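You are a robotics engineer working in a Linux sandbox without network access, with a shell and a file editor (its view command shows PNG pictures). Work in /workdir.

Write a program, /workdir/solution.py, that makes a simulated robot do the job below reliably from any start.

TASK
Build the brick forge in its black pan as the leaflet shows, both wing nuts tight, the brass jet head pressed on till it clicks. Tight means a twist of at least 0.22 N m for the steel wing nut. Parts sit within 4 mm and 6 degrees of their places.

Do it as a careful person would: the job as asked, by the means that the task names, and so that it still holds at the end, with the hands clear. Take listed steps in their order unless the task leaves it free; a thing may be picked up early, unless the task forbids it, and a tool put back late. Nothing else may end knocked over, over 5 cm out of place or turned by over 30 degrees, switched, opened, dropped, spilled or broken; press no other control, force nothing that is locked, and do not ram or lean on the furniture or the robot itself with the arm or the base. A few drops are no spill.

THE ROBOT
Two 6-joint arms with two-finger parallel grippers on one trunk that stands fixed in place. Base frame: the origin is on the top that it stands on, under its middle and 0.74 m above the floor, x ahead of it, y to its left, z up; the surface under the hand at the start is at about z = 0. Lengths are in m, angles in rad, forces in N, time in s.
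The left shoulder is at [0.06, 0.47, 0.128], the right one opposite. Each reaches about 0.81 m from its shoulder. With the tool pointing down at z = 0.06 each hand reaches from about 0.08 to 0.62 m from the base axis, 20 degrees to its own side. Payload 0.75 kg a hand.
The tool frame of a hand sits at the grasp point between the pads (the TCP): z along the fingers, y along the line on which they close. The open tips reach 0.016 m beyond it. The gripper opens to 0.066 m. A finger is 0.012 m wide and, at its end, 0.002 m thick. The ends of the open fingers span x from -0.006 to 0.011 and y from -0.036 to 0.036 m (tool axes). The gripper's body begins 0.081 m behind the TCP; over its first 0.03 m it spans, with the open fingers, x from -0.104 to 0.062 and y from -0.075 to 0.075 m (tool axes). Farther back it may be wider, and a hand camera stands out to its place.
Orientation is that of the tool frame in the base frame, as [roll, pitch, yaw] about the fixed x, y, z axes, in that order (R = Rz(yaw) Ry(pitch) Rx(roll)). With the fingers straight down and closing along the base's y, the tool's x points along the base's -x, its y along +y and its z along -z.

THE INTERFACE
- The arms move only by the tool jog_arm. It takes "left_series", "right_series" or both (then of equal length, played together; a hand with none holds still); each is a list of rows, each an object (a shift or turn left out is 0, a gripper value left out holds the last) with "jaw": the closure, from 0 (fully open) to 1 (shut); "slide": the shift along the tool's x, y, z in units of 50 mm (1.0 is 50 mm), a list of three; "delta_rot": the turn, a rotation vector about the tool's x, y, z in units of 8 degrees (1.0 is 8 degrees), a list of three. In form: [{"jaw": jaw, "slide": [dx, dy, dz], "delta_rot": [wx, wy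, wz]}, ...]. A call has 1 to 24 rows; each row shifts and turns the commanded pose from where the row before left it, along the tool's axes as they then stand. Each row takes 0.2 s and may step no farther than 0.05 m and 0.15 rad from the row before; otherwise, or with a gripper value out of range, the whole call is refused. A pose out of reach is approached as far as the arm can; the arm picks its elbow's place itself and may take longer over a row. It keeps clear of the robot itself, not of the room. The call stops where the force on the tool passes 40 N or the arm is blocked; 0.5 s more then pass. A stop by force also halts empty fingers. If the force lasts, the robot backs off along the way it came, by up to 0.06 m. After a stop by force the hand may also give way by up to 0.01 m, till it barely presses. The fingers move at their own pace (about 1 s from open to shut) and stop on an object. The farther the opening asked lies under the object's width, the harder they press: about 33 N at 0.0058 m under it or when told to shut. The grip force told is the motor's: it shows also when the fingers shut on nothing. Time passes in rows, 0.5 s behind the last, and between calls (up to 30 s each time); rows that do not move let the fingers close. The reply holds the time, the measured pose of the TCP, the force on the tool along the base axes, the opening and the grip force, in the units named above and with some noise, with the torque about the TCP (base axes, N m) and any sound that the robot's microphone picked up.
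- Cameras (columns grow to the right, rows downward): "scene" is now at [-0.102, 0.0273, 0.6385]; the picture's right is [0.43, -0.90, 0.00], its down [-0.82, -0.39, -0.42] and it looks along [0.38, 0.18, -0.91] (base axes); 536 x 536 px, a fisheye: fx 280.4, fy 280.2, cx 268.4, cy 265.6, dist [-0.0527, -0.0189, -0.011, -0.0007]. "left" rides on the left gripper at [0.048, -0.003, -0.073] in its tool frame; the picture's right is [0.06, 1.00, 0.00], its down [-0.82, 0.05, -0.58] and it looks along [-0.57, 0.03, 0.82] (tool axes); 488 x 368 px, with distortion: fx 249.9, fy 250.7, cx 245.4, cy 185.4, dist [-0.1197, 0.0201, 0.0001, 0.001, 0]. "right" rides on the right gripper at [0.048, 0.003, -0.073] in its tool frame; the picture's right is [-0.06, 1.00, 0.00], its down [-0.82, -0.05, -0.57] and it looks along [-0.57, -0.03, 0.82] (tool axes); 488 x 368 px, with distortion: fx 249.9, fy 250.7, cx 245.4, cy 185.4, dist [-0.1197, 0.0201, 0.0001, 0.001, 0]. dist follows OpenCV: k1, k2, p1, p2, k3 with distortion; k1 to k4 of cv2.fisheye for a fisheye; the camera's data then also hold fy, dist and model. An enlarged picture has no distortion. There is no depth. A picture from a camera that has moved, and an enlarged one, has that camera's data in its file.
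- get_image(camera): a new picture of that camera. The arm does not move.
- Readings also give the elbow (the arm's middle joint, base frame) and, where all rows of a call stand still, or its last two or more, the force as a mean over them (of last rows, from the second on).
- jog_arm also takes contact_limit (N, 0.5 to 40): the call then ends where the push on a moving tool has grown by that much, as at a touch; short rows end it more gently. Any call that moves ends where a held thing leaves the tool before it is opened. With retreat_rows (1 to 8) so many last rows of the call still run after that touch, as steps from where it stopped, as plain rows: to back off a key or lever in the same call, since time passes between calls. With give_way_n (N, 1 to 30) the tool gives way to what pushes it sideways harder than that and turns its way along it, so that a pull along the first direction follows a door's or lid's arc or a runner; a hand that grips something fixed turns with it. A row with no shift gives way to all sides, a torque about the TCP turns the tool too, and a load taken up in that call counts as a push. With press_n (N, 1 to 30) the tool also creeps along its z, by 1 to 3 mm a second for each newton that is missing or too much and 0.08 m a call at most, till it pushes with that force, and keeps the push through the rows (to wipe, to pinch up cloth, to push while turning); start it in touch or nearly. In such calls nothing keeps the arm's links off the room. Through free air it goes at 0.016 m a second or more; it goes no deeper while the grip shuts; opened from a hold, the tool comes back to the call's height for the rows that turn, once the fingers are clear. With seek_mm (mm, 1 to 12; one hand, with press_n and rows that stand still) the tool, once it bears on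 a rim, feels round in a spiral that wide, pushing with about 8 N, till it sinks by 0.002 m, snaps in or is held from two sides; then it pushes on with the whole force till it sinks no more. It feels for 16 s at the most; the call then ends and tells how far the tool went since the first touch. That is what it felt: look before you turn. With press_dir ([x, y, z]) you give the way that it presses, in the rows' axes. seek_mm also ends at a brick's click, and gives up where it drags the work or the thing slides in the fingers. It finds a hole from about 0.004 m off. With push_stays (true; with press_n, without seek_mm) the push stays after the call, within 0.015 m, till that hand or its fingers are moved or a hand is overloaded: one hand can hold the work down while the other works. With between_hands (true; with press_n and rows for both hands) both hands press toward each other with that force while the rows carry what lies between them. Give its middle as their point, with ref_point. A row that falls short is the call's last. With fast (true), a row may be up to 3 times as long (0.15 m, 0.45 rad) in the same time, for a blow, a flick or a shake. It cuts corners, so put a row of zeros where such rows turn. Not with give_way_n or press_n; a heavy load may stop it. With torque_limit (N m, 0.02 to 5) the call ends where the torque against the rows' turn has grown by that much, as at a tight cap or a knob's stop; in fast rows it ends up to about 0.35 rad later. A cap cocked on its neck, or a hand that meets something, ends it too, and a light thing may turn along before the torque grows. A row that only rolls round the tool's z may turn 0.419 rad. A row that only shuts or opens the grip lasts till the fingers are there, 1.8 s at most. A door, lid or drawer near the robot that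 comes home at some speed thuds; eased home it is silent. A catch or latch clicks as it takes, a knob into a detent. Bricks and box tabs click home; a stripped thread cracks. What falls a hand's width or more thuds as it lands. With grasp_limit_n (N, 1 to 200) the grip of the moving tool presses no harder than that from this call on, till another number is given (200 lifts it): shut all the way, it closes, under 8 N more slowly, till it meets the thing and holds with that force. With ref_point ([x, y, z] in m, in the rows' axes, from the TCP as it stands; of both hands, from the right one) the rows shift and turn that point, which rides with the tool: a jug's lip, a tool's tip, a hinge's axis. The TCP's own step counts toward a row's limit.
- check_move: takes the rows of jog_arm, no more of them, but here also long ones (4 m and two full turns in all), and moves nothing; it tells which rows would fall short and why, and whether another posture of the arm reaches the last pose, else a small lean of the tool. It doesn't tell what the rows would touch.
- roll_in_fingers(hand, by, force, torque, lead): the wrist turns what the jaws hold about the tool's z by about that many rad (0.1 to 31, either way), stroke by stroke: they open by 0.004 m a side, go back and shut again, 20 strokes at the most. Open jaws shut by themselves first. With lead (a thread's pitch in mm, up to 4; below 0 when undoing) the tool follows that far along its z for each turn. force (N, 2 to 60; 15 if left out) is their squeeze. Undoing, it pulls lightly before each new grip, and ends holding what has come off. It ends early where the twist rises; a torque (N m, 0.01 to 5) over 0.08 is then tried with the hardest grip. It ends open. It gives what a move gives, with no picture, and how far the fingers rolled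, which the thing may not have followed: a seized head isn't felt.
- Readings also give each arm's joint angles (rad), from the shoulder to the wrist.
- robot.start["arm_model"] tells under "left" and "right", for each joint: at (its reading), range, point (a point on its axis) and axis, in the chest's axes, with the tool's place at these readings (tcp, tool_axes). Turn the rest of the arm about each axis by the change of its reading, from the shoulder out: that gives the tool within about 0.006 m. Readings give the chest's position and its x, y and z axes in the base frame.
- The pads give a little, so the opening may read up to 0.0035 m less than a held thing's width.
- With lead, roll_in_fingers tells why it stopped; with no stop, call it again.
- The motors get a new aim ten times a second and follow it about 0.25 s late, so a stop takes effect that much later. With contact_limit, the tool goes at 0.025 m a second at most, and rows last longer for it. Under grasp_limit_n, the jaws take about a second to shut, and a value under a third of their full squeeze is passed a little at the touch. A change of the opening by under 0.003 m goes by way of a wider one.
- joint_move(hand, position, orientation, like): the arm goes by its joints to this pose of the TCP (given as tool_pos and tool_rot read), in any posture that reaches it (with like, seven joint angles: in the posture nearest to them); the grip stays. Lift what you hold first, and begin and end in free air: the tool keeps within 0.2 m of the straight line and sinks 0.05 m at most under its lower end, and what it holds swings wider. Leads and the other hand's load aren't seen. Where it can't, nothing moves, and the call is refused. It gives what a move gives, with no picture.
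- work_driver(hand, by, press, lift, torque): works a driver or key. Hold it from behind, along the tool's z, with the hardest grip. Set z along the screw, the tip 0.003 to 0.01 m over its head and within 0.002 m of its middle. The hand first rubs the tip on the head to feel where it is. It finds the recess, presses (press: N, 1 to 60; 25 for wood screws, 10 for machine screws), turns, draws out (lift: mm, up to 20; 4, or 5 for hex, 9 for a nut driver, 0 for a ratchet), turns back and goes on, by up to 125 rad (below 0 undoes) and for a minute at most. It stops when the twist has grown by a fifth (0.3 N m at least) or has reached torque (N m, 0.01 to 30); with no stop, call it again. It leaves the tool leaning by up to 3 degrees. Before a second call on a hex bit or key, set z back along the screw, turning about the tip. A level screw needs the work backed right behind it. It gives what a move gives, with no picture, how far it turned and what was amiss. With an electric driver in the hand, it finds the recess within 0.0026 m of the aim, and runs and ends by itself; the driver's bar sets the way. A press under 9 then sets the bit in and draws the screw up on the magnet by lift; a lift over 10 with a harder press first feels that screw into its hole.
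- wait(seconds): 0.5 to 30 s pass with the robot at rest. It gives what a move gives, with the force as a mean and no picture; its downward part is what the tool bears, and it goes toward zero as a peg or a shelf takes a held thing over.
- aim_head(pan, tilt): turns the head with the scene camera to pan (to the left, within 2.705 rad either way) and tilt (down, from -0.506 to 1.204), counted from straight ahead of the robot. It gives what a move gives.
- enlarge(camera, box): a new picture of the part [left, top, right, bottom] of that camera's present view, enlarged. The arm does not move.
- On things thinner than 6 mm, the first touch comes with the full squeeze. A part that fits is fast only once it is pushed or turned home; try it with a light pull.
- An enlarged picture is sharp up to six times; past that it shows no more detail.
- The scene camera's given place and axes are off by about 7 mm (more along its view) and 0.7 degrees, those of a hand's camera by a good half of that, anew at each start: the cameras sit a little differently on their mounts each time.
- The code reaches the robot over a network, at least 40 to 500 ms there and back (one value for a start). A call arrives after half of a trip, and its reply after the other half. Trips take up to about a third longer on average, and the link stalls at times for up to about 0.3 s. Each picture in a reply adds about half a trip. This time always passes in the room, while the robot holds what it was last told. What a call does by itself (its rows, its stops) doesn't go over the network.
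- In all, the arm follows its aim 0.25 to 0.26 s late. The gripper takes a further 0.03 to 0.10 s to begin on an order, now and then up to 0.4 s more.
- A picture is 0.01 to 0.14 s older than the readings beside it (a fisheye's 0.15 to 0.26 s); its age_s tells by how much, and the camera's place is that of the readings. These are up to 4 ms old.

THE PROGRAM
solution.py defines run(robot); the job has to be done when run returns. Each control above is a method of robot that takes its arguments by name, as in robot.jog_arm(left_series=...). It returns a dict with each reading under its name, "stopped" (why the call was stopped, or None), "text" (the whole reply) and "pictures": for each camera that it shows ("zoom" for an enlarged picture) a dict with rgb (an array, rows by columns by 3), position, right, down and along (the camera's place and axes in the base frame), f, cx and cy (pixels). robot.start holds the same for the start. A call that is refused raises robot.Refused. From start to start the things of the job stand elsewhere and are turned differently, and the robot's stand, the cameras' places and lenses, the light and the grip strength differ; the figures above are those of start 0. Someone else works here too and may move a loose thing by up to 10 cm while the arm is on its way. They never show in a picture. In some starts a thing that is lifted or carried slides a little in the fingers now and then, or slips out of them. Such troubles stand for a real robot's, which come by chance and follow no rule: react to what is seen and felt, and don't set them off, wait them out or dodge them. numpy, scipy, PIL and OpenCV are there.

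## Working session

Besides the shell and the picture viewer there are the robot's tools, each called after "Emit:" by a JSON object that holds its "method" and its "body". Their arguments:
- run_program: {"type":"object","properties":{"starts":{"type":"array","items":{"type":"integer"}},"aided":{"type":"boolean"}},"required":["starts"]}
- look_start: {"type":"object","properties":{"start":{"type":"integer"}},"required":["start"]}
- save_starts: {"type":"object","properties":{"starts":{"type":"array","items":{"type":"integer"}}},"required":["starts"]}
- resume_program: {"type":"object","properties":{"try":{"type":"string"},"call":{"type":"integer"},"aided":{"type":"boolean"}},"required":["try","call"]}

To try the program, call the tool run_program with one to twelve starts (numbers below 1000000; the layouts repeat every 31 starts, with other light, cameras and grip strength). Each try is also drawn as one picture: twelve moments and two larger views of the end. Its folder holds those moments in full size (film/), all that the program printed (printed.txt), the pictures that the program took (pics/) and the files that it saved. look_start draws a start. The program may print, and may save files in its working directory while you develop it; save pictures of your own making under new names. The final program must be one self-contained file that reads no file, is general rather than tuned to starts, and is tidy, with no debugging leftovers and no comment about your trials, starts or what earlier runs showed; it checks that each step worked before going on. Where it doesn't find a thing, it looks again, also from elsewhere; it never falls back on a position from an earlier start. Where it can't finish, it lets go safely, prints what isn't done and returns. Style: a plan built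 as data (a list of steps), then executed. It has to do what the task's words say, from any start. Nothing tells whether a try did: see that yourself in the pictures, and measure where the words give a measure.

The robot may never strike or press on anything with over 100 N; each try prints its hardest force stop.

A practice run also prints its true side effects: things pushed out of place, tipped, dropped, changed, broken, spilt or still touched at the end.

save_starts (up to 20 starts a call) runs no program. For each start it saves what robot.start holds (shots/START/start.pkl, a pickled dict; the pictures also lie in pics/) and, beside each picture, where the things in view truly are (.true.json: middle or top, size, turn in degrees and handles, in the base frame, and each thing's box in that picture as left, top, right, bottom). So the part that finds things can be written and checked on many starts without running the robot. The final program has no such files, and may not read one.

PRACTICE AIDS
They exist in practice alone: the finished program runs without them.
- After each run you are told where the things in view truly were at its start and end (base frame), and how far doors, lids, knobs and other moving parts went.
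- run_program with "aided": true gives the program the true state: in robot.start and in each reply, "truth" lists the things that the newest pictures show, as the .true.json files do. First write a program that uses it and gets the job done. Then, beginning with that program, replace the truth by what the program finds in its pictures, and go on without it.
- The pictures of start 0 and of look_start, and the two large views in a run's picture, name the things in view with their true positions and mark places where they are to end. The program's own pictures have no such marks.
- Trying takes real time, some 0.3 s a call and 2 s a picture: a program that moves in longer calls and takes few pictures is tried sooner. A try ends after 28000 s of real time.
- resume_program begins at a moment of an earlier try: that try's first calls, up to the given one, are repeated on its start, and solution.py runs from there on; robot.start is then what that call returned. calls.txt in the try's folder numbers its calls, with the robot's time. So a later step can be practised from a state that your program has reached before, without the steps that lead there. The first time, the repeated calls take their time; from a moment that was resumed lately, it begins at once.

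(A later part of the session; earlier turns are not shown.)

Emit:
{"method": "run_program", "body": {"starts": [84,88,86,91,92,85,89,133,137,141,143,138], "aided": true}}

```text
start 84: the program ran to its end; ended at 1712 s after 908 calls; force stops 0; side effects: none; picture: runs/039_start84/film.png
truly, at the start (base frame, m): orange hearth tile middle [0.364, 0.184, 0.013], turned 91.0 degrees; back wall brick middle [0.614, 0.153, 0.043], turned -138.0 degrees; long wall brick middle [0.209, 0.105, 0.043], turned -18.0 degrees; long wall brick middle [0.308, 0.33, 0.043], turned 8.0 degrees; orange door brick middle [0.168, -0.12, 0.028], turned -40.0 degrees; forge roof middle [0.375, -0.257, 0.031], turned 178.0 degrees; burner tube middle [0.11, -0.193, 0.015], turned -58.0 degrees; steel wing nut middle [0.602, 0.378, 0.013], turned -1.0 degrees; steel wing nut middle [0.095, -0.027, 0.013], turned 12.0 degrees; brass jet head middle [0.345, -0.439, 0.027], turned 114.0 degrees; leaflet middle [0.601, -0.244, 0.133], turned -88.0 degrees
truly, at the end (base frame, m): orange hearth tile middle [0.37, 0.0, 0.041], turned -90.0 degrees; back wall brick middle [0.463, 0.0, 0.071], turned 90.0 degrees; long wall brick middle [0.371, -0.046, 0.07], turned -90.0 degrees; long wall brick middle [0.37, 0.048, 0.07], turned 90.0 degrees; orange door brick middle [0.275, 0.0, 0.056], turned -90.0 degrees; forge roof middle [0.387, 0.001, 0.143], turned -90.0 degrees; burner tube middle [0.387, 0.001, 0.179], turned -166.0 degrees; steel wing nut middle [0.387, -0.089, 0.152], turned 87.0 degrees; steel wing nut middle [0.386, 0.089, 0.153], turned 105.0 degrees; brass jet head middle [0.387, 0.001, 0.248], turned 114.0 degrees
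[240] lay the roof on: the roof is not where it should be
[908] The forge is built.
cpu 342 sim 1710 calls 908 wall 07:46:08-08:34:44

start 88: the program ran to its end; ended at 1470 s after 950 calls; force stops 0; side effects: none; picture: runs/039_start88/film.png
truly, at the start (base frame, m): orange hearth tile middle [0.155, 0.086, 0.013], turned -92.0 degrees; back wall brick middle [0.344, 0.167, 0.043], turned -74.0 degrees; long wall brick middle [0.436, 0.229, 0.043], turned 13.0 degrees; long wall brick middle [0.069, 0.253, 0.043], turned 8.0 degrees; orange door brick middle [0.3, -0.572, 0.028], turned 132.0 degrees; forge roof middle [0.389, -0.297, 0.031], turned -78.0 degrees; burner tube middle [0.201, -0.138, 0.058], turned 27.0 degrees; steel wing nut middle [0.503, 0.023, 0.013], turned 58.0 degrees; steel wing nut middle [0.248, 0.292, 0.013], turned 49.0 degrees; brass jet head middle [0.22, -0.423, 0.033], turned -87.0 degrees; leaflet middle [0.632, -0.356, 0.133], turned -90.0 degrees
truly, at the end (base frame, m): orange hearth tile middle [0.371, -0.049, 0.041], turned -90.0 degrees; back wall brick middle [0.463, -0.05, 0.071], turned -90.0 degrees; long wall brick middle [0.371, -0.097, 0.07], turned -90.0 degrees; long wall brick middle [0.371, -0.004, 0.07], turned 90.0 degrees; orange door brick middle [0.16, -0.09, 0.035], turned 90.0 degrees; forge roof middle [0.387, -0.049, 0.143], turned -90.0 degrees; burner tube middle [0.387, -0.049, 0.179], turned 26.0 degrees; steel wing nut middle [0.386, -0.139, 0.152], turned 86.0 degrees; steel wing nut middle [0.386, 0.039, 0.153], turned 98.0 degrees; brass jet head middle [0.387, -0.049, 0.248], turned 63.0 degrees
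[823] stand the door in its slot: the right arm was stopped in row 3 (right hand): the held thing left the tool; the commanded pose is now the measured one
[850] stand the door in its slot: the door lies otherwise than it seemed from afar
[871] stand the door in its slot: the door lies otherwise than it seemed from afar
[935] stand the door in its slot: the left arm was short of reach
[938] stand the door in its slot: the left arm was short of reach
[941] stand the door in its slot: the left arm was short of reach
[944] stand the door in its slot: the left arm was short of reach
[947] stand the door in its slot: the left arm was short of reach
[947] Stopped: could not stand the door in its slot.  Not done: stand the door in its slot
[950] The hands are not clear: the left arm was short of reach
cpu 394 sim 1470 calls 950 wall 07:45:15-08:33:35

start 86: the program ran to its end; ended at 1785 s after 1339 calls; force stops 0; side effects: none; picture: runs/039_start86/film.png
truly, at the start (base frame, m): orange hearth tile middle [0.151, 0.093, 0.013], turned -153.0 degrees; back wall brick middle [0.433, 0.201, 0.043], turned -18.0 degrees; long wall brick middle [0.295, 0.307, 0.043], turned -107.0 degrees; long wall brick middle [0.509, 0.403, 0.043], turned 30.0 degrees; orange door brick middle [0.219, -0.046, 0.028], turned -130.0 degrees; forge roof middle [0.362, -0.317, 0.031], turned -87.0 degrees; burner tube middle [0.085, -0.351, 0.058], turned -78.0 degrees; steel wing nut middle [0.33, 0.122, 0.013], turned 146.0 degrees; steel wing nut middle [0.215, 0.236, 0.013], turned -166.0 degrees; brass jet head middle [0.182, -0.258, 0.015], turned -131.0 degrees
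truly, at the end (base frame, m): orange hearth tile middle [0.371, 0.0, 0.041], turned -90.0 degrees; back wall brick middle [0.463, 0.001, 0.071], turned -90.0 degrees; long wall brick middle [0.37, 0.048, 0.07], turned -91.0 degrees; long wall brick middle [0.369, -0.046, 0.07], turned 90.0 degrees; orange door brick middle [0.27, -0.001, 0.058], turned -90.0 degrees; forge roof middle [0.387, 0.001, 0.143], turned -90.0 degrees; burner tube middle [0.387, 0.001, 0.179], turned -75.0 degrees; steel wing nut middle [0.387, -0.089, 0.152], turned -95.0 degrees; steel wing nut middle [0.386, 0.089, 0.153], turned 99.0 degrees; brass jet head middle [0.387, 0.001, 0.248], turned -85.0 degrees; leaflet middle [0.614, -0.34, 0.133], turned -91.0 degrees
[1308] stand the door in its slot: the door is not seen in its place
[1312] stand the door in its slot: no door can be reached
[1316] stand the door in its slot: no door can be reached
[1320] stand the door in its slot: no door can be reached
[1324] stand the door in its slot: no door can be reached
[1328] stand the door in its slot: no door can be reached
[1332] stand the door in its slot: no door can be reached
[1336] stand the door in its slot: no door can be reached
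[1336] Stopped: could not stand the door in its slot.  Not done: stand the door in its slot
cpu 461 sim 1785 calls 1339 wall 07:45:33-08:40:02

start 91: the program ran to its end; ended at 1186 s after 737 calls; force stops 0; side effects: none; picture: runs/039_start91/film.png
truly, at the start (base frame, m): orange hearth tile middle [0.596, 0.339, 0.013], turned -122.0 degrees; back wall brick middle [0.461, 0.199, 0.043], turned 134.0 degrees; long wall brick middle [0.037, 0.267, 0.043], turned 57.0 degrees; long wall brick middle [0.246, 0.332, 0.043], turned -119.0 degrees; orange door brick middle [0.128, -0.019, 0.028], turned 32.0 degrees; forge roof middle [0.368, -0.317, 0.031], turned 93.0 degrees; burner tube middle [0.309, -0.175, 0.058], turned 95.0 degrees; steel wing nut middle [0.162, 0.087, 0.013], turned 135.0 degrees; steel wing nut middle [0.165, 0.156, 0.013], turned -134.0 degrees; brass jet head middle [0.217, -0.146, 0.027], turned -114.0 degrees
truly, at the end (base frame, m): orange hearth tile middle [0.369, 0.001, 0.041], turned -90.0 degrees; back wall brick middle [0.462, 0.001, 0.071], turned 90.0 degrees; long wall brick middle [0.371, -0.046, 0.07], turned 90.0 degrees; long wall brick middle [0.37, 0.048, 0.07], turned -90.0 degrees; orange door brick middle [0.275, 0.0, 0.056], turned 90.0 degrees; forge roof middle [0.387, 0.001, 0.143], turned 90.0 degrees; burner tube middle [0.388, 0.001, 0.179], turned 94.0 degrees; steel wing nut middle [0.386, -0.089, 0.152], turned 88.0 degrees; steel wing nut middle [0.386, 0.089, 0.153], turned 100.0 degrees; brass jet head middle [0.388, 0.001, 0.248], turned -142.0 degrees
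[737] The forge is built.
cpu 214 sim 1185 calls 737 wall 07:45:17-08:21:50

start 92: the program ran to its end; ended at 1488 s after 956 calls; force stops 0; side effects: none; picture: runs/039_start92/film.png
truly, at the start (base frame, m): orange hearth tile middle [0.391, 0.424, 0.013], turned 99.0 degrees; back wall brick middle [0.515, 0.058, 0.043], turned -105.0 degrees; long wall brick middle [0.485, 0.285, 0.043], turned -13.0 degrees; long wall brick middle [0.233, 0.31, 0.043], turned -146.0 degrees; orange door brick middle [0.161, -0.086, 0.028], turned -173.0 degrees; forge roof middle [0.387, -0.305, 0.031], turned 109.0 degrees; burner tube middle [0.346, -0.193, 0.015], turned 120.0 degrees; steel wing nut middle [0.146, 0.199, 0.013], turned -168.0 degrees; steel wing nut middle [0.36, 0.147, 0.013], turned -164.0 degrees; brass jet head middle [0.374, -0.123, 0.027], turned -56.0 degrees
truly, at the end (base frame, m): orange hearth tile middle [0.37, 0.0, 0.041], turned 90.0 degrees; back wall brick middle [0.463, 0.0, 0.071], turned -89.0 degrees; long wall brick middle [0.372, -0.047, 0.07], turned -90.0 degrees; long wall brick middle [0.37, 0.048, 0.07], turned -90.0 degrees; orange door brick middle [0.273, 0.0, 0.056], turned -90.0 degrees; forge roof middle [0.387, 0.0, 0.143], turned 90.0 degrees; burner tube middle [0.388, 0.0, 0.179], turned 14.0 degrees; steel wing nut middle [0.386, 0.089, 0.153], turned -83.0 degrees; steel wing nut middle [0.386, -0.089, 0.152], turned 93.0 degrees; brass jet head middle [0.388, 0.0, 0.248], turned -60.0 degrees
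[370] start the right wing nut: the second nut does not sit in the hand as it did
[668] put the burner tube in: the tube lies otherwise than it seemed from afar
[681] put the burner tube in: the tube lies otherwise than it seemed from afar
[952] stand the door in its slot: the door is not seen in its place
[956] The forge is built.
cpu 406 sim 1487 calls 956 wall 07:45:37-08:32:51

start 85: the program ran to its end; ended at 1224 s after 718 calls; force stops 0; side effects: none; picture: runs/039_start85/film.png
truly, at the start (base frame, m): orange hearth tile middle [0.435, 0.491, 0.013], turned -86.0 degrees; back wall brick middle [0.586, 0.064, 0.043], turned -67.0 degrees; long wall brick middle [0.371, 0.173, 0.043], turned -67.0 degrees; long wall brick middle [0.258, 0.281, 0.043], turned -102.0 degrees; orange door brick middle [0.206, -0.031, 0.028], turned 76.0 degrees; forge roof middle [0.364, -0.197, 0.031], turned -173.0 degrees; burner tube middle [0.129, -0.228, 0.058], turned 124.0 degrees; steel wing nut middle [0.055, 0.193, 0.013], turned 44.0 degrees; steel wing nut middle [0.176, 0.045, 0.013], turned -177.0 degrees; brass jet head middle [0.134, -0.325, 0.027], turned 40.0 degrees; leaflet middle [0.61, -0.276, 0.133], turned -89.0 degrees
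truly, at the end (base frame, m): orange hearth tile middle [0.37, 0.0, 0.041], turned -90.0 degrees; back wall brick middle [0.463, 0.0, 0.071], turned -90.0 degrees; long wall brick middle [0.37, -0.048, 0.07], turned 90.0 degrees; long wall brick middle [0.37, 0.048, 0.07], turned -90.0 degrees; orange door brick middle [0.274, 0.0, 0.056], turned 89.0 degrees; forge roof middle [0.388, 0.001, 0.143], turned -90.0 degrees; burner tube middle [0.388, 0.001, 0.179], turned -39.0 degrees; steel wing nut middle [0.386, 0.089, 0.153], turned 102.0 degrees; steel wing nut middle [0.386, -0.089, 0.152], turned -88.0 degrees; brass jet head middle [0.388, 0.001, 0.248], turned -74.0 degrees
[718] The forge is built.
cpu 256 sim 1223 calls 718 wall 07:46:05-08:23:15

start 89: the program ran to its end; ended at 1672 s after 941 calls; force stops 0; side effects: none; picture: runs/039_start89/film.png
truly, at the start (base frame, m): orange hearth tile middle [0.335, 0.239, 0.013], turned -90.0 degrees; back wall brick middle [0.626, 0.153, 0.043], turned -16.0 degrees; long wall brick middle [0.153, 0.035, 0.043], turned 0.0 degrees; long wall brick middle [0.378, 0.372, 0.043], turned 74.0 degrees; orange door brick middle [0.221, 0.026, 0.028], turned -86.0 degrees; forge roof middle [0.393, -0.22, 0.031], turned 91.0 degrees; burner tube middle [0.338, -0.338, 0.015], turned 55.0 degrees; steel wing nut middle [0.087, 0.271, 0.013], turned 29.0 degrees; steel wing nut middle [0.215, 0.236, 0.013], turned -50.0 degrees; brass jet head middle [0.34, -0.406, 0.027], turned 26.0 degrees; leaflet middle [0.604, -0.178, 0.133], turned -89.0 degrees
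truly, at the end (base frame, m): orange hearth tile middle [0.37, 0.051, 0.041], turned 90.0 degrees; back wall brick middle [0.463, 0.051, 0.071], turned -90.0 degrees; long wall brick middle [0.371, 0.002, 0.07], turned 90.0 degrees; long wall brick middle [0.37, 0.096, 0.07], turned 90.0 degrees; orange door brick middle [0.274, 0.051, 0.056], turned -90.0 degrees; forge roof middle [0.386, 0.05, 0.143], turned -90.0 degrees; burner tube middle [0.386, 0.05, 0.179], turned 20.0 degrees; steel wing nut middle [0.386, 0.139, 0.153], turned 103.0 degrees; steel wing nut middle [0.386, -0.039, 0.152], turned 87.0 degrees; brass jet head middle [0.386, 0.049, 0.248], turned 0.0 degrees
[243] lay the roof on: the roof is not where it should be
[598] tighten the right wing nut: the fingers did not close on the hub of the second nut
[941] The forge is built.
cpu 359 sim 1671 calls 941 wall 07:45:37-08:34:46

start 133: the program ran to its end; ended at 1399 s after 1437 calls; force stops 0; side effects: none; picture: runs/039_start133/film.png
truly, at the start (base frame, m): orange hearth tile middle [0.454, 0.227, 0.013], turned 90.0 degrees; back wall brick middle [0.155, 0.041, 0.043], turned 72.0 degrees; long wall brick middle [0.243, 0.26, 0.043], turned -81.0 degrees; long wall brick middle [0.536, 0.368, 0.043], turned 92.0 degrees; orange door brick middle [0.063, -0.212, 0.028], turned -1.0 degrees; forge roof middle [0.356, -0.144, 0.031], turned 167.0 degrees; burner tube middle [0.181, -0.206, 0.058], turned 60.0 degrees; steel wing nut middle [0.328, 0.385, 0.013], turned -71.0 degrees; steel wing nut middle [0.162, 0.374, 0.013], turned -156.0 degrees; brass jet head middle [0.178, -0.059, 0.027], turned 114.0 degrees
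truly, at the end (base frame, m): orange hearth tile middle [0.369, 0.0, 0.041], turned 90.0 degrees; long wall brick middle [0.37, -0.046, 0.07], turned -90.0 degrees; long wall brick middle [0.37, 0.048, 0.07], turned 90.0 degrees; orange door brick middle [0.275, 0.001, 0.056], turned 90.0 degrees; forge roof middle [0.388, 0.0, 0.143], turned 90.0 degrees; burner tube middle [0.388, 0.0, 0.179], turned 53.0 degrees; steel wing nut middle [0.386, 0.089, 0.153], turned 97.0 degrees; steel wing nut middle [0.386, -0.089, 0.152], turned 10.0 degrees; brass jet head middle [0.388, 0.0, 0.248], turned 139.0 degrees; leaflet middle [0.611, -0.326, 0.133], turned -90.0 degrees
[186] stand the left wall: the left arm was stopped in row 3 (left hand): the held thing left the tool; the commanded pose is now the measured one
[1433] stand the door in its slot: the door is not seen in its place
[1437] The forge is built.
cpu 320 sim 1398 calls 1437 wall 07:45:16-08:33:20

start 137: the program ran to its end; ended at 1203 s after 803 calls; force stops 0; side effects: none; picture: runs/039_start137/film.png
truly, at the start (base frame, m): orange hearth tile middle [0.33, 0.211, 0.013], turned -105.0 degrees; back wall brick middle [0.202, 0.31, 0.043], turned -97.0 degrees; long wall brick middle [0.034, 0.251, 0.043], turned -38.0 degrees; long wall brick middle [0.423, 0.517, 0.043], turned -35.0 degrees; orange door brick middle [0.153, -0.34, 0.028], turned -83.0 degrees; forge roof middle [0.331, -0.243, 0.031], turned -170.0 degrees; burner tube middle [0.113, -0.155, 0.058], turned -31.0 degrees; steel wing nut middle [0.206, 0.131, 0.013], turned -1.0 degrees; steel wing nut middle [0.464, 0.332, 0.013], turned -120.0 degrees; brass jet head middle [0.217, -0.04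, 0.027], turned -111.0 degrees; leaflet middle [0.607, -0.221, 0.133], turned -94.0 degrees
truly, at the end (base frame, m): orange hearth tile middle [0.37, 0.051, 0.041], turned -90.0 degrees; back wall brick middle [0.462, 0.05, 0.071], turned -90.0 degrees; long wall brick middle [0.37, 0.002, 0.07], turned 90.0 degrees; long wall brick middle [0.37, 0.097, 0.07], turned -90.0 degrees; orange door brick middle [0.275, 0.051, 0.056], turned 90.0 degrees; forge roof middle [0.388, 0.051, 0.143], turned -90.0 degrees; burner tube middle [0.388, 0.051, 0.179], turned 7.0 degrees; steel wing nut middle [0.386, 0.139, 0.153], turned -76.0 degrees; steel wing nut middle [0.386, -0.039, 0.152], turned 90.0 degrees; brass jet head middle [0.388, 0.051, 0.248], turned 167.0 degrees
[709] stand the door in its slot: the door is not where it should be
[735] stand the door in its slot: the right arm was stopped in row 2 (right hand): the held thing left the tool; the commanded pose is now the measured one
[799] stand the door in its slot: the door is not seen in its place
[803] The forge is built.
cpu 286 sim 1202 calls 803 wall 07:45:17-08:26:08

start 141: the program ran to its end; ended at 1487 s after 957 calls; force stops 0; side effects: none; picture: runs/039_start141/film.png
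truly, at the start (base frame, m): orange hearth tile middle [0.554, 0.235, 0.013], turned 163.0 degrees; back wall brick middle [0.567, 0.053, 0.043], turned 167.0 degrees; long wall brick middle [0.086, 0.176, 0.043], turned -58.0 degrees; long wall brick middle [0.276, 0.281, 0.043], turned -123.0 degrees; orange door brick middle [0.123, -0.317, 0.028], turned 105.0 degrees; forge roof middle [0.391, -0.239, 0.031], turned 172.0 degrees; burner tube middle [0.303, -0.406, 0.058], turned -44.0 degrees; steel wing nut middle [0.206, 0.139, 0.013], turned -124.0 degrees; steel wing nut middle [0.216, 0.406, 0.013], turned -115.0 degrees; brass jet head middle [0.177, -0.099, 0.027], turned -152.0 degrees; leaflet middle [0.629, -0.224, 0.133], turned -89.0 degrees
truly, at the end (base frame, m): 
[693] press the jet head on: the left arm was stopped in row 10 (left hand): the held thing left the tool; the commanded pose is now the measured one
[810] stand the door in its slot: the right arm was stopped in row 14 (right hand): the held thing left the tool; the commanded pose is now the measured one
[957] The forge is built.
cpu 342 sim 1487 calls 957 wall 07:45:37-08:31:01

start 143: the program ran to its end; ended at 1080 s after 734 calls; force stops 0; side effects: none; picture: runs/039_start143/film.png
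truly, at the start (base frame, m): orange hearth tile middle [0.365, 0.152, 0.013], turned 79.0 degrees; back wall brick middle [0.32, 0.431, 0.043], turned -7.0 degrees; long wall brick middle [0.27, 0.303, 0.043], turned -102.0 degrees; long wall brick middle [0.527, 0.231, 0.043], turned 45.0 degrees; orange door brick middle [0.192, -0.064, 0.028], turned -145.0 degrees; forge roof middle [0.4, -0.285, 0.031], turned -90.0 degrees; burner tube middle [0.318, -0.43, 0.058], turned 178.0 degrees; steel wing nut middle [0.161, 0.084, 0.013], turned 112.0 degrees; steel wing nut middle [0.037, 0.186, 0.013], turned -135.0 degrees; brass jet head middle [0.202, -0.219, 0.027], turned 84.0 degrees; leaflet middle [0.619, -0.234, 0.133], turned -93.0 degrees
truly, at the end (base frame, m): orange hearth tile middle [0.369, 0.0, 0.041], turned 90.0 degrees; back wall brick middle [0.462, 0.001, 0.071], turned -91.0 degrees; long wall brick middle [0.371, 0.046, 0.07], turned -90.0 degrees; long wall brick middle [0.37, -0.047, 0.07], turned 90.0 degrees; orange door brick middle [0.275, 0.001, 0.056], turned -90.0 degrees; forge roof middle [0.388, 0.001, 0.143], turned -90.0 degrees; burner tube middle [0.388, 0.002, 0.179], turned 176.0 degrees; steel wing nut middle [0.387, -0.089, 0.152], turned 83.0 degrees; steel wing nut middle [0.386, 0.089, 0.153], turned 104.0 degrees; brass jet head middle [0.388, 0.001, 0.248], turned 114.0 degrees
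[48] lay the hearth tile: the tile does not sit in the hand as it did
[734] The forge is built.
cpu 223 sim 1080 calls 734 wall 07:46:09-08:21:00

start 138: the program ran to its end; ended at 198 s after 88 calls; force stops 0; side effects: none; picture: runs/039_start138/film.png
truly, at the start (base frame, m): orange hearth tile middle [0.178, -0.058, 0.013], turned -15.0 degrees; back wall brick middle [0.369, 0.211, 0.043], turned 178.0 degrees; long wall brick middle [0.325, 0.091, 0.043], turned 82.0 degrees; long wall brick middle [0.187, 0.281, 0.043], turned -170.0 degrees; orange door brick middle [0.189, -0.198, 0.028], turned 17.0 degrees; forge roof middle [0.391, -0.37, 0.031], turned -87.0 degrees; burner tube middle [0.227, -0.405, 0.064], turned -81.0 degrees; steel wing nut middle [0.16, 0.081, 0.013], turned -111.0 degrees; steel wing nut middle [0.614, 0.23, 0.013], turned -172.0 degrees; brass jet head middle [0.341, -0.169, 0.027], turned -109.0 degrees; leaflet middle [0.625, -0.255, 0.133], turned -87.0 degrees
truly, at the end (base frame, m): orange hearth tile middle [0.178, -0.058, 0.013], turned -15.0 degrees; back wall brick middle [0.369, 0.211, 0.043], turned 178.0 degrees; long wall brick middle [0.325, 0.091, 0.043], turned 82.0 degrees; long wall brick middle [0.187, 0.281, 0.043], turned -170.0 degrees; orange door brick middle [0.189, -0.198, 0.028], turned 17.0 degrees; forge roof middle [0.391, -0.37, 0.031], turned -87.0 degrees; burner tube middle [0.227, -0.405, 0.064], turned -81.0 degrees; steel wing nut middle [0.16, 0.081, 0.013], turned -111.0 degrees; steel wing nut middle [0.614, 0.23, 0.013], turned -172.0 degrees; brass jet head middle [0.12, -0.054, 0.015], turned 38.0 degrees
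[68] make room around the pan: the jet head does not sit in the hand as it did
carry2
    try: carry(job,step)
         ~~~~~^^^^^^^^^^
  File "/workdir/dev/sol.py", line 2121, in carry_out
    task = job.arrived(step) if job.tried else None
           ~~~~~~~~~~~^^^^^^
  File "/workdir/dev/sol.py", line 1800, in arrived
    goal = world.at(step.base) @ step.place
           ~~~~~~~~^^^^^^^^^^^
  File "/workdir/dev/sol.py", line 721, in at
    return self.frame(name)[0]
           ~~~~~~~~~~^^^^^^
  File "/workdir/dev/sol.py", line 716, in frame
    side, local = self.holder.get(key), self.poses[key]
                                        ~~~~~~~~~~^^^^^
KeyError: None

cpu 134 sim 196 calls 88 wall 07:46:04-07:57:56
```

```bash
cd /workdir; grep -vE "^\S+ \S+ +mv " runs/039_start138/log.txt | tail -32 | cut -c1-220; echo; grep -n "STEP stand the door" -A400 runs/039_start86/log.txt | cut -d- -f2- | cut -c1-200 | head -120
```

```text
[68 164] look scene | jet head 0.00/17   TRUE d[-15, 23, 28] tilt 97/0
[68 164] look right | jet head 0.17/117   TRUE d[-15, 23, 28] tilt 97/0
[68 164] PRINT make room around the pan: the jet head does not sit in the hand as it did
[72 170] look right | jet head 0.66/133 [-1.0, 16.7, -9.1, 3.4, 1.7, 0.5]  TRUE d[-9, 16, 3] tilt 97/69
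[72 170] look scene | jet head 0.27/17   TRUE d[-9, 16, 3] tilt 97/69
[88 196] Traceback (most recent call last):
  File "/workdir/dev/harness.py", line 59, in run
    try: f(Wrap(robot))
         ~^^^^^^^^^^^^^
  File "/workdir/dev/harness.py", line 93, in go
    if not resume: return sol.run(robot)
                          ~~~~~~~^^^^^^^
  File "/workdir/dev/sol.py", line 2141, in run
    carry_out(job, step)
    ~~~~~~~~~^^^^^^^^^^^
  File "/workdir/dev/harness.py", line 74, in carry2
    try: carry(job,step)
         ~~~~~^^^^^^^^^^
  File "/workdir/dev/sol.py", line 2121, in carry_out
    task = job.arrived(step) if job.tried else None
           ~~~~~~~~~~~^^^^^^
  File "/workdir/dev/sol.py", line 1800, in arrived
    goal = world.at(step.base) @ step.place
           ~~~~~~~~^^^^^^^^^^^
  File "/workdir/dev/sol.py", line 721, in at
    return self.frame(name)[0]
           ~~~~~~~~~~^^^^^^
  File "/workdir/dev/sol.py", line 716, in frame
    side, local = self.holder.get(key), self.poses[key]
                                        ~~~~~~~~~~^^^^^
KeyError: None


1113:[1246 1642] STEP stand the door in its slot
[1246 1642] PICK door left cost 1.0 lean -0 open 0.052 at [0.22, -0.045, 0.0] 51
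[1248 1646]   mv left 2 err [0.0, 0.1, 0.7, -0.1, 0.1, 0.3] F [-4.5, 5.4, -4.6] 
[1249 1650]   mv left 9 err [0.7, -0.2, -2.7, 0.1, -0.3, 0.2] F [-2.3, 8.2, -3.5] 
[1250 1651]   mv left 3 err [-0.8, 0.1, 0.5, -0.3, -0.1, -0.0] F [3.5, -11.3, 1.1] 
[1252 1651] look left | pan 0.80/83  | first wall 0.79/14  | roof 0.38/1   TRUE d[2, -1, 2] tilt 0/1
[1252 1651] look scene | pan 0.64/68  | tile 0.44/19  | second wall 0.32/11   TRUE d[2, -1, 2] tilt 0/1
[1252 1651] look left | door 0.90/144   TRUE d[0, 0, -1] tilt 0/0
[1252 1651] look scene | door 0.92/103   TRUE d[0, 0, -1] tilt 0/0
[1254 1656]   mv left 3 err [-0.5, 0.8, -1.4, 0.1, -0.1, 0.1] F [3.0, -8.7, 0.8] 
[1255 1656] look left | door 0.88/151   TRUE d[0, 0, -1] tilt 0/0
[1256 1658]   mv left 4 err [0.9, -0.2, -2.0, 0.6, -0.1, -0.1] F [-0.1, -1.1, 1.1] 
[1257 1659]   mv left 1 err [1.4, -0.1, 0.6, -0.1, -0.1, 0.1] F [-2.2, 6.5, -0.1] 
[1258 1660]   mv left 1 err [1.2, 0.0, 0.7, -0.0, -0.0, 0.1] F [-1.4, 5.2, -0.2] 
[1259 1661]   mv left 1 err [1.1, 0.0, 0.6, -0.0, -0.0, 0.1] F [-2.0, 7.1, -1.2] 
[1260 1662]   mv left 1 err [-0.8, -0.3, -0.5, -0.1, -0.1, -0.1] F [-1.8, 7.1, -1.0] 
[1261 1662] look left | door 0.78/183 [0.2, -0.4, 1.1, 0.0, 0.0, 0.0]  TRUE d[0, 0, -1] tilt 0/0
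[1264 1666]   mv left 1 err [-5.8, -1.1, 0.0, 0.3, 0.1, -0.4] F [1.8, -9.7, 0.2] contact
[1265 1667]   mv left 1 err [-6.0, -0.2, -0.1, 0.3, 0.1, -0.8] F [3.4, -7.6, 0.8] contact
[1267 1667] look left | pan 0.71/91   TRUE d[2, -1, 2] tilt 0/1
[1267 1667] look scene | pan 0.77/31   TRUE d[2, -1, 2] tilt 0/1
[1267 1667] look left | door 0.71/185   TRUE d[1, -1, 0] tilt 0/0
[1267 1667] look scene | door 0.88/60   TRUE d[0, 0, 0] tilt 0/1
[1268 1671]   mv left 4 err [2.4, 1.1, 1.9, -0.3, -0.1, 0.1] F [0.2, -1.4, -5.8] 
[1270 1671] look left | pan 0.76/115   TRUE d[2, -1, 2] tilt 0/1
[1270 1671] look scene | pan 0.73/27   TRUE d[2, -1, 2] tilt 0/1
[1270 1671] look left | door 0.70/184   TRUE d[1, 0, 1] tilt 1/1
[1270 1671] look scene | door 0.85/92   TRUE d[1, 0, 0] tilt 1/1
[1270 1671] look scene | door 0.80/92   TRUE d[1, 0, 0] tilt 1/1
[1270 1671] look left | door 0.68/186   TRUE d[1, 0, 0] tilt 1/1
[1271 1677]   mv left 4 err [-0.3, -0.3, 1.1, -0.0, -0.0, -0.1] F [-1.9, 7.4, -3.9] 
[1272 1680]   mv left 11 err [-0.7, 1.0, 1.0, 0.1, -0.7, 0.3] F [2.0, -9.8, 0.8] 
[1273 1682]   mv left 6 err [1.3, 0.6, -0.6, 0.1, -0.2, 0.0] F [-0.2, 1.2, -2.5] 
[1275 1682] look left | pan 0.84/15  | tile 0.62/24  | second wall 0.93/18   TRUE d[2, -1, 2] tilt 0/1
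[1275 1682] look scene | pan 0.83/103  | roof 0.57/30  | second nut 0.86/140   TRUE d[2, -1, 2] tilt 0/1
[1275 1682] look left | door 0.64/202 [-0.2, 0.4, 0.3, 0.1, 2.8, -0.2]  TRUE d[0, 2, 1] tilt 17/17
[1275 1682] look scene  TRUE d[0, 2, 1] tilt 17/17
[1275 1682] look scene  TRUE d[1, 1, 1] tilt 17/17
[1275 1682] look left | door 0.64/202 [-0.2, 0.4, 0.3, 0.1, 2.8, -0.2]  TRUE d[0, 2, 1] tilt 17/17
[1276 1686]   mv left 1 err [-0.8, -0.3, 0.2, 0.2, -0.1, 0.2] F [-1.9, 6.3, -4.3] 
[1277 1688]   mv left 4 err [0.7, 0.1, -0.1, -0.1, -0.2, 0.2] F [0.3, -0.9, -0.4] 
[1278 1689]   mv left 1 err [0.2, -0.2, 1.0, -0.0, 0.1, -0.2] F [-0.2, -0.1, -0.1] 
[1280 1689] look left | pan 0.88/50  | tile 0.82/27  | second wall 0.82/9   TRUE d[2, -1, 2] tilt 0/1
[1280 1689] look scene | pan 0.80/103  | roof 0.77/25  | second nut 0.87/113  | tube 0.99/15   TRUE d[2, -1, 2] tilt 0/1
[1280 1689] look left | door 0.66/182   TRUE d[0, 2, 0] tilt 18/17
[1280 1689] look scene | door 0.38/14   TRUE d[0, 2, 0] tilt 18/17
[1280 1689] look scene | door 0.39/14   TRUE d[0, 2, 0] tilt 18/17
[1280 1689] look left | door 0.66/182   TRUE d[0, 2, 0] tilt 18/17
[1281 1693]   mv left 2 err [-0.5, -0.4, 0.8, -0.4, -0.1, 0.1] F [0.0, 2.1, -1.5] 
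[1282 1694]   mv left 1 err [0.2, 0.7, 0.4, 0.1, 0.1, 0.1] F [-1.6, 5.9, -2.1] 
[1283 1695]   mv left 1 err [0.3, 0.5, 0.4, 0.1, 0.1, 0.1] F [-1.7, 5.6, -3.2] 
[1284 1696]   mv left 1 err [0.4, -0.3, -0.7, -0.2, 0.0, -0.2] F [-1.6, 6.8, -3.1] 
[1285 1697]   mv left 1 err [0.4, -0.3, -0.7, -0.1, 0.0, -0.1] F [-0.1, 2.2, -0.4] 
[1286 1698]   mv left 1 err [0.4, -0.3, -0.6, -0.1, 0.0, -0.1] F [-0.1, 1.2, -1.2] 
[1287 1699]   mv left 1 err [0.3, -0.3, -0.2, -0.2, 0.0, -0.1] F [-1.3, 0.7, -0.4] 
[1288 1701]   mv left 6 err [-1.7, -0.3, -2.2, 0.0, 0.1, -0.1] F [-3.2, 1.9, 11.2] contact
[1289 1702]   mv left 4 err [-7.2, -0.9, -1.0, 0.5, 0.4, -0.5] F [1.9, -7.2, -2.0] contact
[1293 1708]   mv left 7 err [-1.2, 0.1, 0.6, 0.3, -0.1, -0.0] F [0.7, -1.2, -1.8] 
[1295 1708] look left | pan 0.89/75  | tile 0.47/63  | first wall 0.90/19  | second wall 0.95/16  | roof 0.71/24   TRUE d[2, -1, 2] tilt 0/1
[1295 1708] look scene | pan 0.79/91  | roof 0.74/15  | second nut 0.85/56   TRUE d[2, -1, 2] tilt 0/1
[1295 1708] look left | door 0.96/128 [-1.6, 0.1, -2.4, 0.4, 0.1, -0.2]  TRUE d[0, 1, 0] tilt 17/17
[1295 1708] look scene | door 0.92/22   TRUE d[0, 1, 0] tilt 17/16
[1297 1714]   mv left 4 err [-0.2, 0.8, -0.9, 0.1, -0.1, 0.1] F [-0.4, 0.8, 2.2] 
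[1298 1715]   mv left 4 err [-0.2, 1.8, -3.1, 0.2, -0.1, -0.0] F [-1.1, 0.1, 7.7] contact
[1299 1718]   mv left 8 err [7.6, 2.5, -12.2, 0.6, 0.0, 0.5] F [-6.3, 7.6, 19.7] contact
[1300 1720]   mv left 7 err [-0.5, 0.2, 1.9, -0.0, -0.1, 0.1] F [0.2, -1.4, -2.2] 
[1303 1722] look left | pan 0.97/32  | tile 0.66/60  | first wall 0.94/17  | second wall 0.77/15  | roof 0.79/50   TRUE d[2, -1, 2] tilt 0/1
[1303 1722] look scene | pan 0.78/136  | second wall 0.66/18  | second nut 0.85/56   TRUE d[2, -1, 2] tilt 0/1
[1303 1722] look left | door 0.72/148 [3.0, 0.5, 3.6, -0.2, -1.6, -0.6]  TRUE d[-2, 3, 3] tilt 17/16
[1303 1722] look scene | door 0.80/41 [-1.2, 1.0, -0.8, 0.9, -0.7, 0.2]  TRUE d[-2, 2, 2] tilt 17/15
[1304 1726]   mv left 2 err [0.2, 0.2, 1.3, -0.1, -0.2, 0.0] F [0.6, -1.6, -3.0] 
[1305 1731]   mv left 20 err [-2.6, -0.8, 3.1, -0.1, -0.7, 0.5] F [1.2, 0.8, -2.2] 
[1306 1732]   mv left 1 err [-1.6, -0.5, 0.1, 0.0, -0.3, -0.4] F [2.7, -0.4, 2.4] 
[1308 1732] look left  TRUE d[2, -1, 2] tilt 0/1
[1308 1732] look scene | pan 0.77/258  | tile 0.38/32  | first wall 0.50/39  | second wall 0.64/29  | roof 0.70/191  | first nut 0.89/161  | second nut 0.88/140  | tube 0.68/62   TRUE d[2, -1, 2] tilt
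[1308 1732] look left  TRUE d[-2, 2, 2] tilt 17/15
[1308 1732] look scene | door 0.81/121   TRUE d[-2, 2, 2] tilt 17/15
[1308 1732] PRINT stand the door in its slot: the door is not seen in its place
[1312 1737] look scene | pan 0.77/258  | tile 0.36/32  | first wall 0.53/39  | second wall 0.64/29  | roof 0.70/191  | first nut 0.89/161  | second nut 0.88/139  | tube 0.68/62   TRUE d[2, -1, 2] tilt
[1312 1737] PRINT stand the door in its slot: no door can be reached
[1316 1744] look scene | pan 0.77/260  | tile 0.34/32  | first wall 0.51/39  | second wall 0.62/30  | roof 0.70/191  | first nut 0.89/161  | second nut 0.88/139  | tube 0.68/62   TRUE d[2, -1, 2] tilt
[1316 1744] PRINT stand the door in its slot: no door can be reached
[1320 1750] look scene | pan 0.77/260  | tile 0.35/32  | first wall 0.50/39  | second wall 0.64/29  | roof 0.71/192  | first nut 0.89/162  | second nut 0.88/139  | tube 0.67/62   TRUE d[2, -1, 2] tilt
[1320 1750] PRINT stand the door in its slot: no door can be reached
[1324 1757] look scene | pan 0.77/262  | tile 0.32/32  | first wall 0.51/39  | second wall 0.64/29  | roof 0.71/191  | first nut 0.89/162  | second nut 0.88/139  | tube 0.67/62   TRUE d[2, -1, 2] tilt
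[1324 1757] PRINT stand the door in its slot: no door can be reached
[1328 1764] look scene | pan 0.77/264  | tile 0.33/32  | first wall 0.52/39  | second wall 0.64/29  | roof 0.70/192  | first nut 0.89/162  | second nut 0.88/139  | tube 0.67/62   TRUE d[2, -1, 2] tilt
[1328 1764] PRINT stand the door in its slot: no door can be reached
[1332 1771] look scene | pan 0.78/263  | tile 0.38/32  | first wall 0.52/39  | second wall 0.62/30  | roof 0.70/192  | first nut 0.88/162  | second nut 0.88/139  | tube 0.67/62   TRUE d[2, -1, 2] tilt
[1332 1771] PRINT stand the door in its slot: no door can be reached
[1336 1778] look scene | pan 0.77/264  | tile 0.35/32  | first wall 0.52/39  | second wall 0.64/29  | roof 0.71/191  | first nut 0.89/162  | second nut 0.88/138  | tube 0.67/61   TRUE d[2, -1, 2] tilt
[1336 1778] PRINT stand the door in its slot: no door can be reached
[1336 1778] PRINT Stopped: could not stand the door in its slot.  Not done: stand the door in its slot
```

View /workdir/runs/039_start141/film.png

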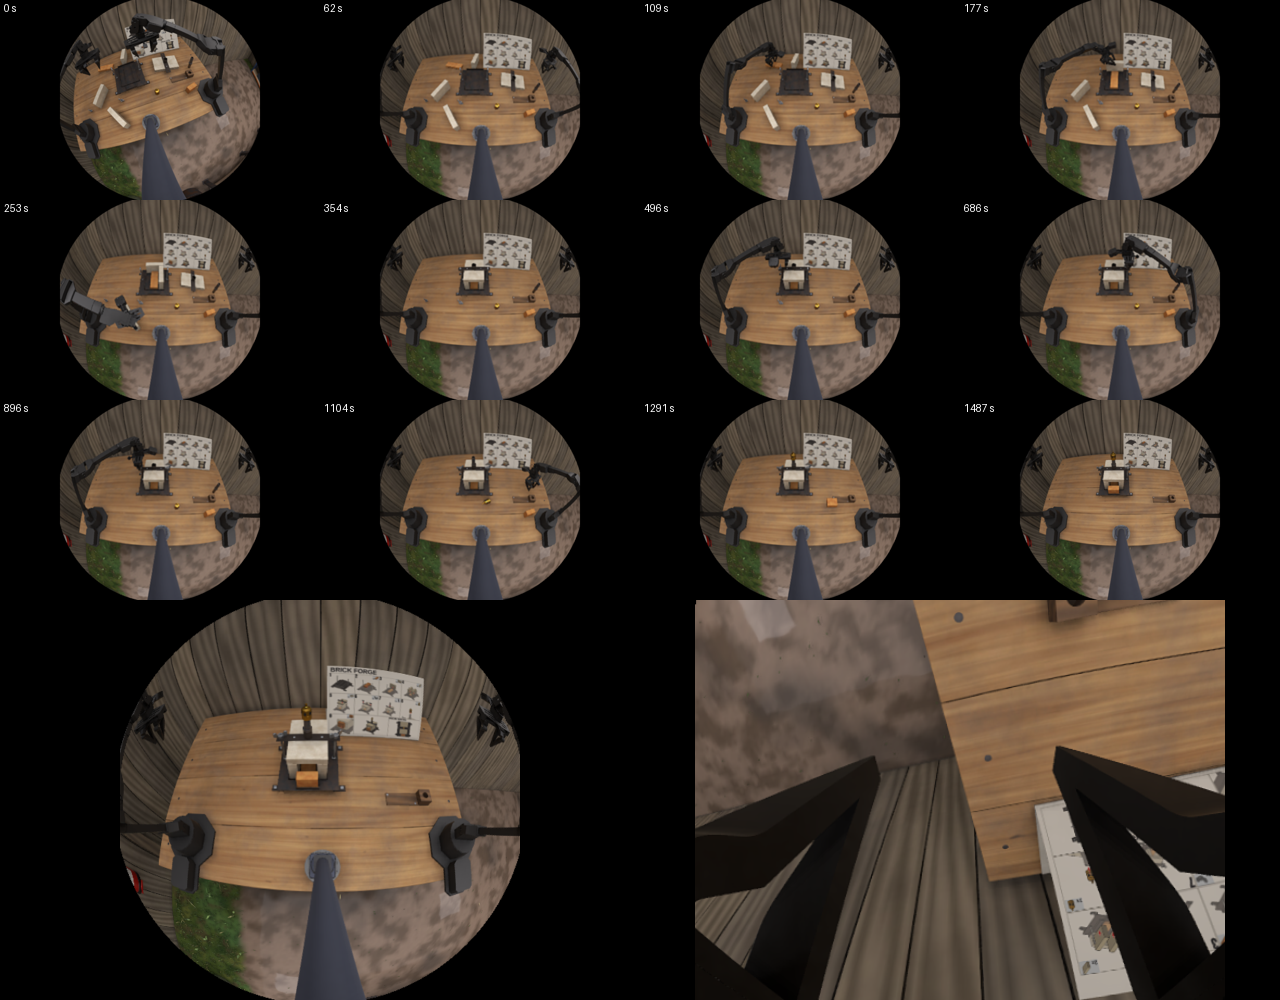

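```bash
cd /workdir; sed -n 1,205p src/p1*.py
```

```text
# ---------------------------------------------------------------- shapes

COLOURS = dict(wood=(190, 135, 80), orange=(228, 140, 62), white=(215, 200, 172), black=(62, 54, 50),
               steel=(160, 158, 160), brass=(190, 135, 25), iron=(74, 60, 52), hole=(30, 24, 20),
               plank=(165, 120, 80), finger=(32, 28, 25), paper=(170, 165, 160), room=(110, 100, 88))


def features(rgb):
    """Brightness and two colour ratios on a log scale, so that steps do not depend on exposure."""
    log = np.log(np.asarray(rgb, np.float32) + 12)
    r, g, b = log[..., 0], log[..., 1], log[..., 2]
    return np.stack([(r + g + b) / 3, 1.5 * (r - b), 2.0 * (r - g)], -1)


class Solid:
    """A convex piece.  Without a colour it only hides things; weight is the trust in its edges."""

    def __init__(self, points, colour=None, weight=1.0, rounding=0.0, radius=None):
        points = np.asarray(points, float)
        hull = ConvexHull(points)
        faces = hull.equations
        self.paint, self.colour = colour, features(COLOURS[colour]) if colour else np.full(3, np.nan)
        self.weight, self.rounding, self.radius = weight if colour else 0.0, rounding, radius
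        self.matt = colour != 'brass'       # highlights hide the creases of a shiny piece
        self.planes = faces[np.unique(np.round(faces, 5) + 0.0, axis=0, return_index=True)[1]]
        self.triangles = points[hull.simplices]
        i, k = np.nonzero(hull.neighbors > np.arange(len(faces))[:, None])
        n1, n2 = faces[i, :3], faces[hull.neighbors[i, k], :3]
        edges = np.stack([self.triangles[i, (k + 1) % 3], self.triangles[i, (k + 2) % 3], n1, n2])
        self.edges = edges[:, (n1 * n2).sum(1) < 0.9999]
        self.middle, self.half = (points.max(0) + points.min(0)) / 2, np.ptp(points, axis=0) / 2
        self.reach = np.linalg.norm(points - self.middle, axis=1).max()

    def hit(self, origin, rays):
        """Indices of the rays that meet the solid, their lengths and the normals met."""
        c = self.middle - origin
        k = np.flatnonzero(c @ c - (rays @ c) ** 2 < self.reach ** 2)
        slope = rays[k] @ self.planes[:, :3].T
        t = -(self.planes[:, :3] @ origin + self.planes[:, 3]) / np.where(slope == 0, 1e-12, slope)
        entries = np.where(slope < 0, t, -np.inf)
        near = entries.max(1)
        ok = (near > 0) & (near < np.where(slope >= 0, t, np.inf).min(1))
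        return k[ok], near[ok], self.planes[entries[ok].argmax(1), :3]

    def gap(self, points):
        """Distance of points (one a column) from the solid, never overstated; below zero inside it."""
        d = np.abs(points - self.middle[:, None])
        d = np.array([np.hypot(d[0], d[1]) - self.radius, d[2] - self.half[2]]) if self.radius else d - self.half[:, None]
        outline = np.linalg.norm(np.maximum(d, 0), axis=0) + np.minimum(d.max(0), 0)
        return outline if self.radius else np.maximum(outline, (self.planes[:, :3] @ points + self.planes[:, 3:]).max(0))

    def skin(self, step):
        points = []
        for a, b, c in self.triangles:
            n = int(np.linalg.norm([a - b, b - c, c - a], axis=1).max() / step * 1.5) + 1
            u, v = np.nonzero(np.add.outer(np.arange(n + 1), np.arange(n + 1)) <= n)
            points.append(a + np.outer(u / n, b - a) + np.outer(v / n, c - a))
        points = np.vstack([self.edges[0], self.edges[1]] + points)
        return points[np.unique(np.round(points / step), axis=0, return_index=True)[1]]


def box(xs, ys, zs, *look, **options):
    return Solid(list(itertools.product(xs, ys, zs)), *look, **options)


def lathe(profile, colour=None, weight=1.0, at=(0, 0), sides=24, phase=0.0):
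    angles = phase + np.arange(sides) * 2 * np.pi / sides
    points = [(at[0] + r * np.cos(a), at[1] + r * np.sin(a), z) for r, z in profile for a in angles]
    return Solid(points, colour, weight, radius=max(r for r, _ in profile))


def cylinder(r, z0, z1, *look, **options):
    return lathe([(r, z0), (r, z1)], *look, **options)


def slices(*levels):
    return [(x, y, z) for z, xs, ys in levels for x in xs for y in ys]


def brick(sx, sy, sz, colour):
    levels = ((0.0015, 0), (0.0003, 0.004), (0.0003, sz))
    corners = [(a * (sx / 2 - inset), b * (sy / 2 - inset), z) for inset, z in levels for a in (-1, 1) for b in (-1, 1)]
    return [Solid(corners, colour, rounding=0.0017)]


FLOOR_Z = 0.028     # top of the pan's plate
ROOF_Z = 0.113      # top of the walls
STRAP_Z = 0.0255    # top of the roof's strap over the roof's underside
COLLAR_Z = 0.061
ROD_Y, ROD_Z = 0.089, 0.1515
PITCH = 0.00125
FLANGE_Z, TUBE_Z = 0.052, 0.115
HUB_R, HUB_Z = 0.0093, 0.0132


def pan_shape():
    """The pan; its origin is on the table between the rods and its x points to the back."""
    def rim(xs, ys, top):
        return box(xs, ys, (FLOOR_Z, top), 'black', 0.3)

    solids = [box((-0.1346, 0.097), (-0.104, 0.104), (FLOOR_Z - 0.003, FLOOR_Z), 'black'),
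              rim((0.093, 0.096), (-0.0674, 0.0674), 0.0432), rim((-0.0955, -0.0925), (-0.0674, 0.0674), 0.0355),
              rim((-0.132, -0.129), (-0.0395, 0.0395), 0.038)]
    for s in (-1, 1):
        solids += [lathe([(0.004, FLOOR_Z), (0.004, ROD_Z - 0.001), (0.003, ROD_Z)], 'steel', at=(0, s * ROD_Y), sides=16),
                   cylinder(0.0068, FLOOR_Z, FLOOR_Z + 0.006, 'steel', 0.4, at=(0, s * ROD_Y), sides=6, phase=np.pi / 2),
                   rim((-0.0955, 0.096), (s * 0.0644, s * 0.0674), 0.0432),
                   rim((-0.0925, 0.0588), (s * 0.0275, s * 0.0305), 0.0315),
                   rim((-0.132, -0.0955), (s * 0.0365, s * 0.0395), 0.038)]
        for x in (-0.1113, 0.0737):
            solids += [box((x - 0.0123, x + 0.0123), (s * 0.08, s * 0.1282), (0, 0.0028), 'black'),
                       cylinder(0.0068, 0.0028, 0.0088, 'steel', 0.4, at=(x, s * 0.1163), sides=6)]
    return solids


def nut_shape():
    wing = [(0.008, 0.0035), (0.0213, 0.0085), (0.0236, 0.0225), (0.0215, 0.025), (0.0145, 0.025), (0.008, HUB_Z)]
    return [cylinder(HUB_R, 0, HUB_Z, 'steel'), cylinder(0.0053, HUB_Z, HUB_Z + 1e-4, 'hole')] + [
        Solid([(s * x, y, z) for x, z in wing for y in (-0.00225, 0.00225)], 'steel') for s in (-1, 1)]


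SHAPES = dict(
    pan=pan_shape(),
    tile=brick(0.15, 0.0514, 0.0247, 'orange'),
    back=brick(0.126, 0.0314, 0.0847, 'white'),
    wall=brick(0.15, 0.0314, 0.0847, 'white'),
    door=brick(0.07, 0.0314, 0.0547, 'orange'),
    roof=[box((-0.0915, 0.0915), (-0.0627, 0.0627), (0, 0.025), 'white', rounding=0.0005),
          box((-0.0163, 0.0163), (-0.1035, 0.1035), (0.0225, STRAP_Z), 'iron'),
          cylinder(0.0142, STRAP_Z, COLLAR_Z, 'iron')],
    nut=nut_shape(),
    tube=[lathe([(0.0095, 0), (0.0104, 0.002), (0.0104, TUBE_Z - 0.0032), (0.009, TUBE_Z)], 'iron'),
          cylinder(0.0145, FLANGE_Z, 0.0585, 'iron')],
    jet=[lathe([(0.0144, 0), (0.015, 0.0006), (0.0148, 0.033), (0.013, 0.0368), (0.0048, 0.0388)], 'brass'),
         lathe([(0.0048, 0.038), (0.0048, 0.0435), (0.0034, 0.0448)], 'brass'), cylinder(0.0034, 0.044, 0.054, 'brass')],
    leaflet=[Solid(slices((0, (-0.095, -0.093), (-0.21, 0.21)), (0.265, (0.056, 0.058), (-0.21, 0.21))), 'paper'),
             box((-0.093, 0.0965), (-0.21, 0.21), (0, 0.002), 'paper')])

SHOULDERS = dict(left=np.array([0.06, 0.47, 0.128]), right=np.array([0.06, -0.47, 0.128]))
OTHER = dict(left='right', right='left')
# The bench, its holder for the tube and the wall behind it, in the frame of the pan, which is bolted to the bench.
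TABLE = [box((-0.46, 0.34), (-0.6, 0.6), (-0.03, 0), 'wood', 0)]
HOLDER = [box((-0.176, -0.129), (-0.441, -0.271), (0, 0.006), 'plank'), box((-0.176, -0.129), (-0.441, -0.392), (0.006, 0.04), 'iron')]
SHED = [box((0.36, 0.4), (-0.7, 0.7), (0, 1))]
TRUNK = [cylinder(0.06, 0, 0.03, sides=8), Solid(slices((0, (-0.03, 0.035), (-0.03, 0.03)), (0.4, (-0.14, -0.08), (-0.03, 0.03))))]
TRUNK += [cylinder(r, 0, top, at=p[:2], sides=8) for p in SHOULDERS.values() for r, top in ((0.115, 0.025), (0.075, 0.16))]
TRUNK += [box((x - 0.21, x), (y - 0.06, y + 0.06), (0, 0.085)) for x, y, _ in SHOULDERS.values()]


def finger_shape(s):
    """One finger in the tool's axes, with its pad at y = 0."""
    tip = (0.016, (-0.003, 0.009), (0, s * 0.001))
    middle = (-0.032, (-0.025, 0.020), (s * 0.004, s * 0.025))
    root = (-0.055, (-0.032, 0.028), (s * 0.008, s * 0.028))
    carriage = (-0.075, (-0.03, 0.026), (s * 0.008, s * 0.04))
    return [Solid(slices(tip, middle), 'finger'), Solid(slices(middle, root)), Solid(slices(root, carriage))]


FINGERS = {s: finger_shape(s) for s in (-1, 1)}
PALM = [box((-0.026, 0.018), (-0.076, 0.076), (-0.102, -0.071)), box((-0.042, 0.022), (-0.032, 0.032), (-0.22, -0.1)),
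        box((-0.12, -0.035), (-0.03, 0.03), (-0.15, -0.095))]
LENS = [box((0.018, 0.061), (-0.014, 0.014), (-0.09, -0.066))]
LINK = [box((-0.035, 0.035), (-0.045, 0.045), (-0.02, 0.32))]


def skin(solids, step):
    return np.vstack([solid.skin(step) for solid in solids])


FINGER_SKINS = {s: skin(FINGERS[s], 0.007) for s in FINGERS}
PALM_SKIN = skin(PALM + LENS, 0.016)
SKINS = {kind: skin(solids, 0.01) for kind, solids in SHAPES.items() if kind not in ('pan', 'leaflet')}


def finger_points(opening):
    return np.vstack([points + s * opening / 2 * Y for s, points in FINGER_SKINS.items()])


def lying(kind, R):
    """Pose of a part that is turned by R and lies on the table with its middle over the origin."""
    points = apply(R, SKINS[kind])
    return pose(p=-np.r_[(points.max(0) + points.min(0))[:2] / 2, points[:, 2].min()]) @ R


# The ways in which a part may rest so that it can be gripped; the first is upright.
ON_END, ON_SIDE = turn(Y, np.pi / 2), turn(X, np.pi / 2)
FALLS = dict(door=[ON_END, ON_SIDE], tube=[ON_END], jet=[ON_END],
             nut=[turn(Y, pitch * DEG) @ turn(Z, roll * DEG) for pitch, roll in ((90, 74), (90, 106), (121, 90))])
RESTS = {kind: [np.eye(4)] + [lying(kind, R) for R in FALLS.get(kind, [])] for kind in SHAPES}
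# Further ways in which a part may lie after a fall: its tilts about its x and about its y (degrees).
ASKEW = {kind: [lying(kind, turn(axis, angle * DEG)) for axis, angles in zip((X, Y), tilts) for angle in angles]
         for kind, tilts in dict(tile=((30,), (15,)), back=((90, 25, 55), (15,)), wall=((90, 25, 55), (15,)), roof=((15,), (15,)),
                                 door=((25, 60), (25, 60)), tube=((), (70, 110)), jet=(), nut=()).items()}


def attitude(kind, T):
    """The number of the rest that a part at T is nearest to."""
    return int(np.argmax([rest[2, :3] @ T[2, :3] for rest in RESTS[kind]]))


def ground(kind, T):
    """The frame under the middle of a part at T that is level if the part lies in one of its rests."""
    return T @ inv(RESTS[kind][attitude(kind, T)])
```

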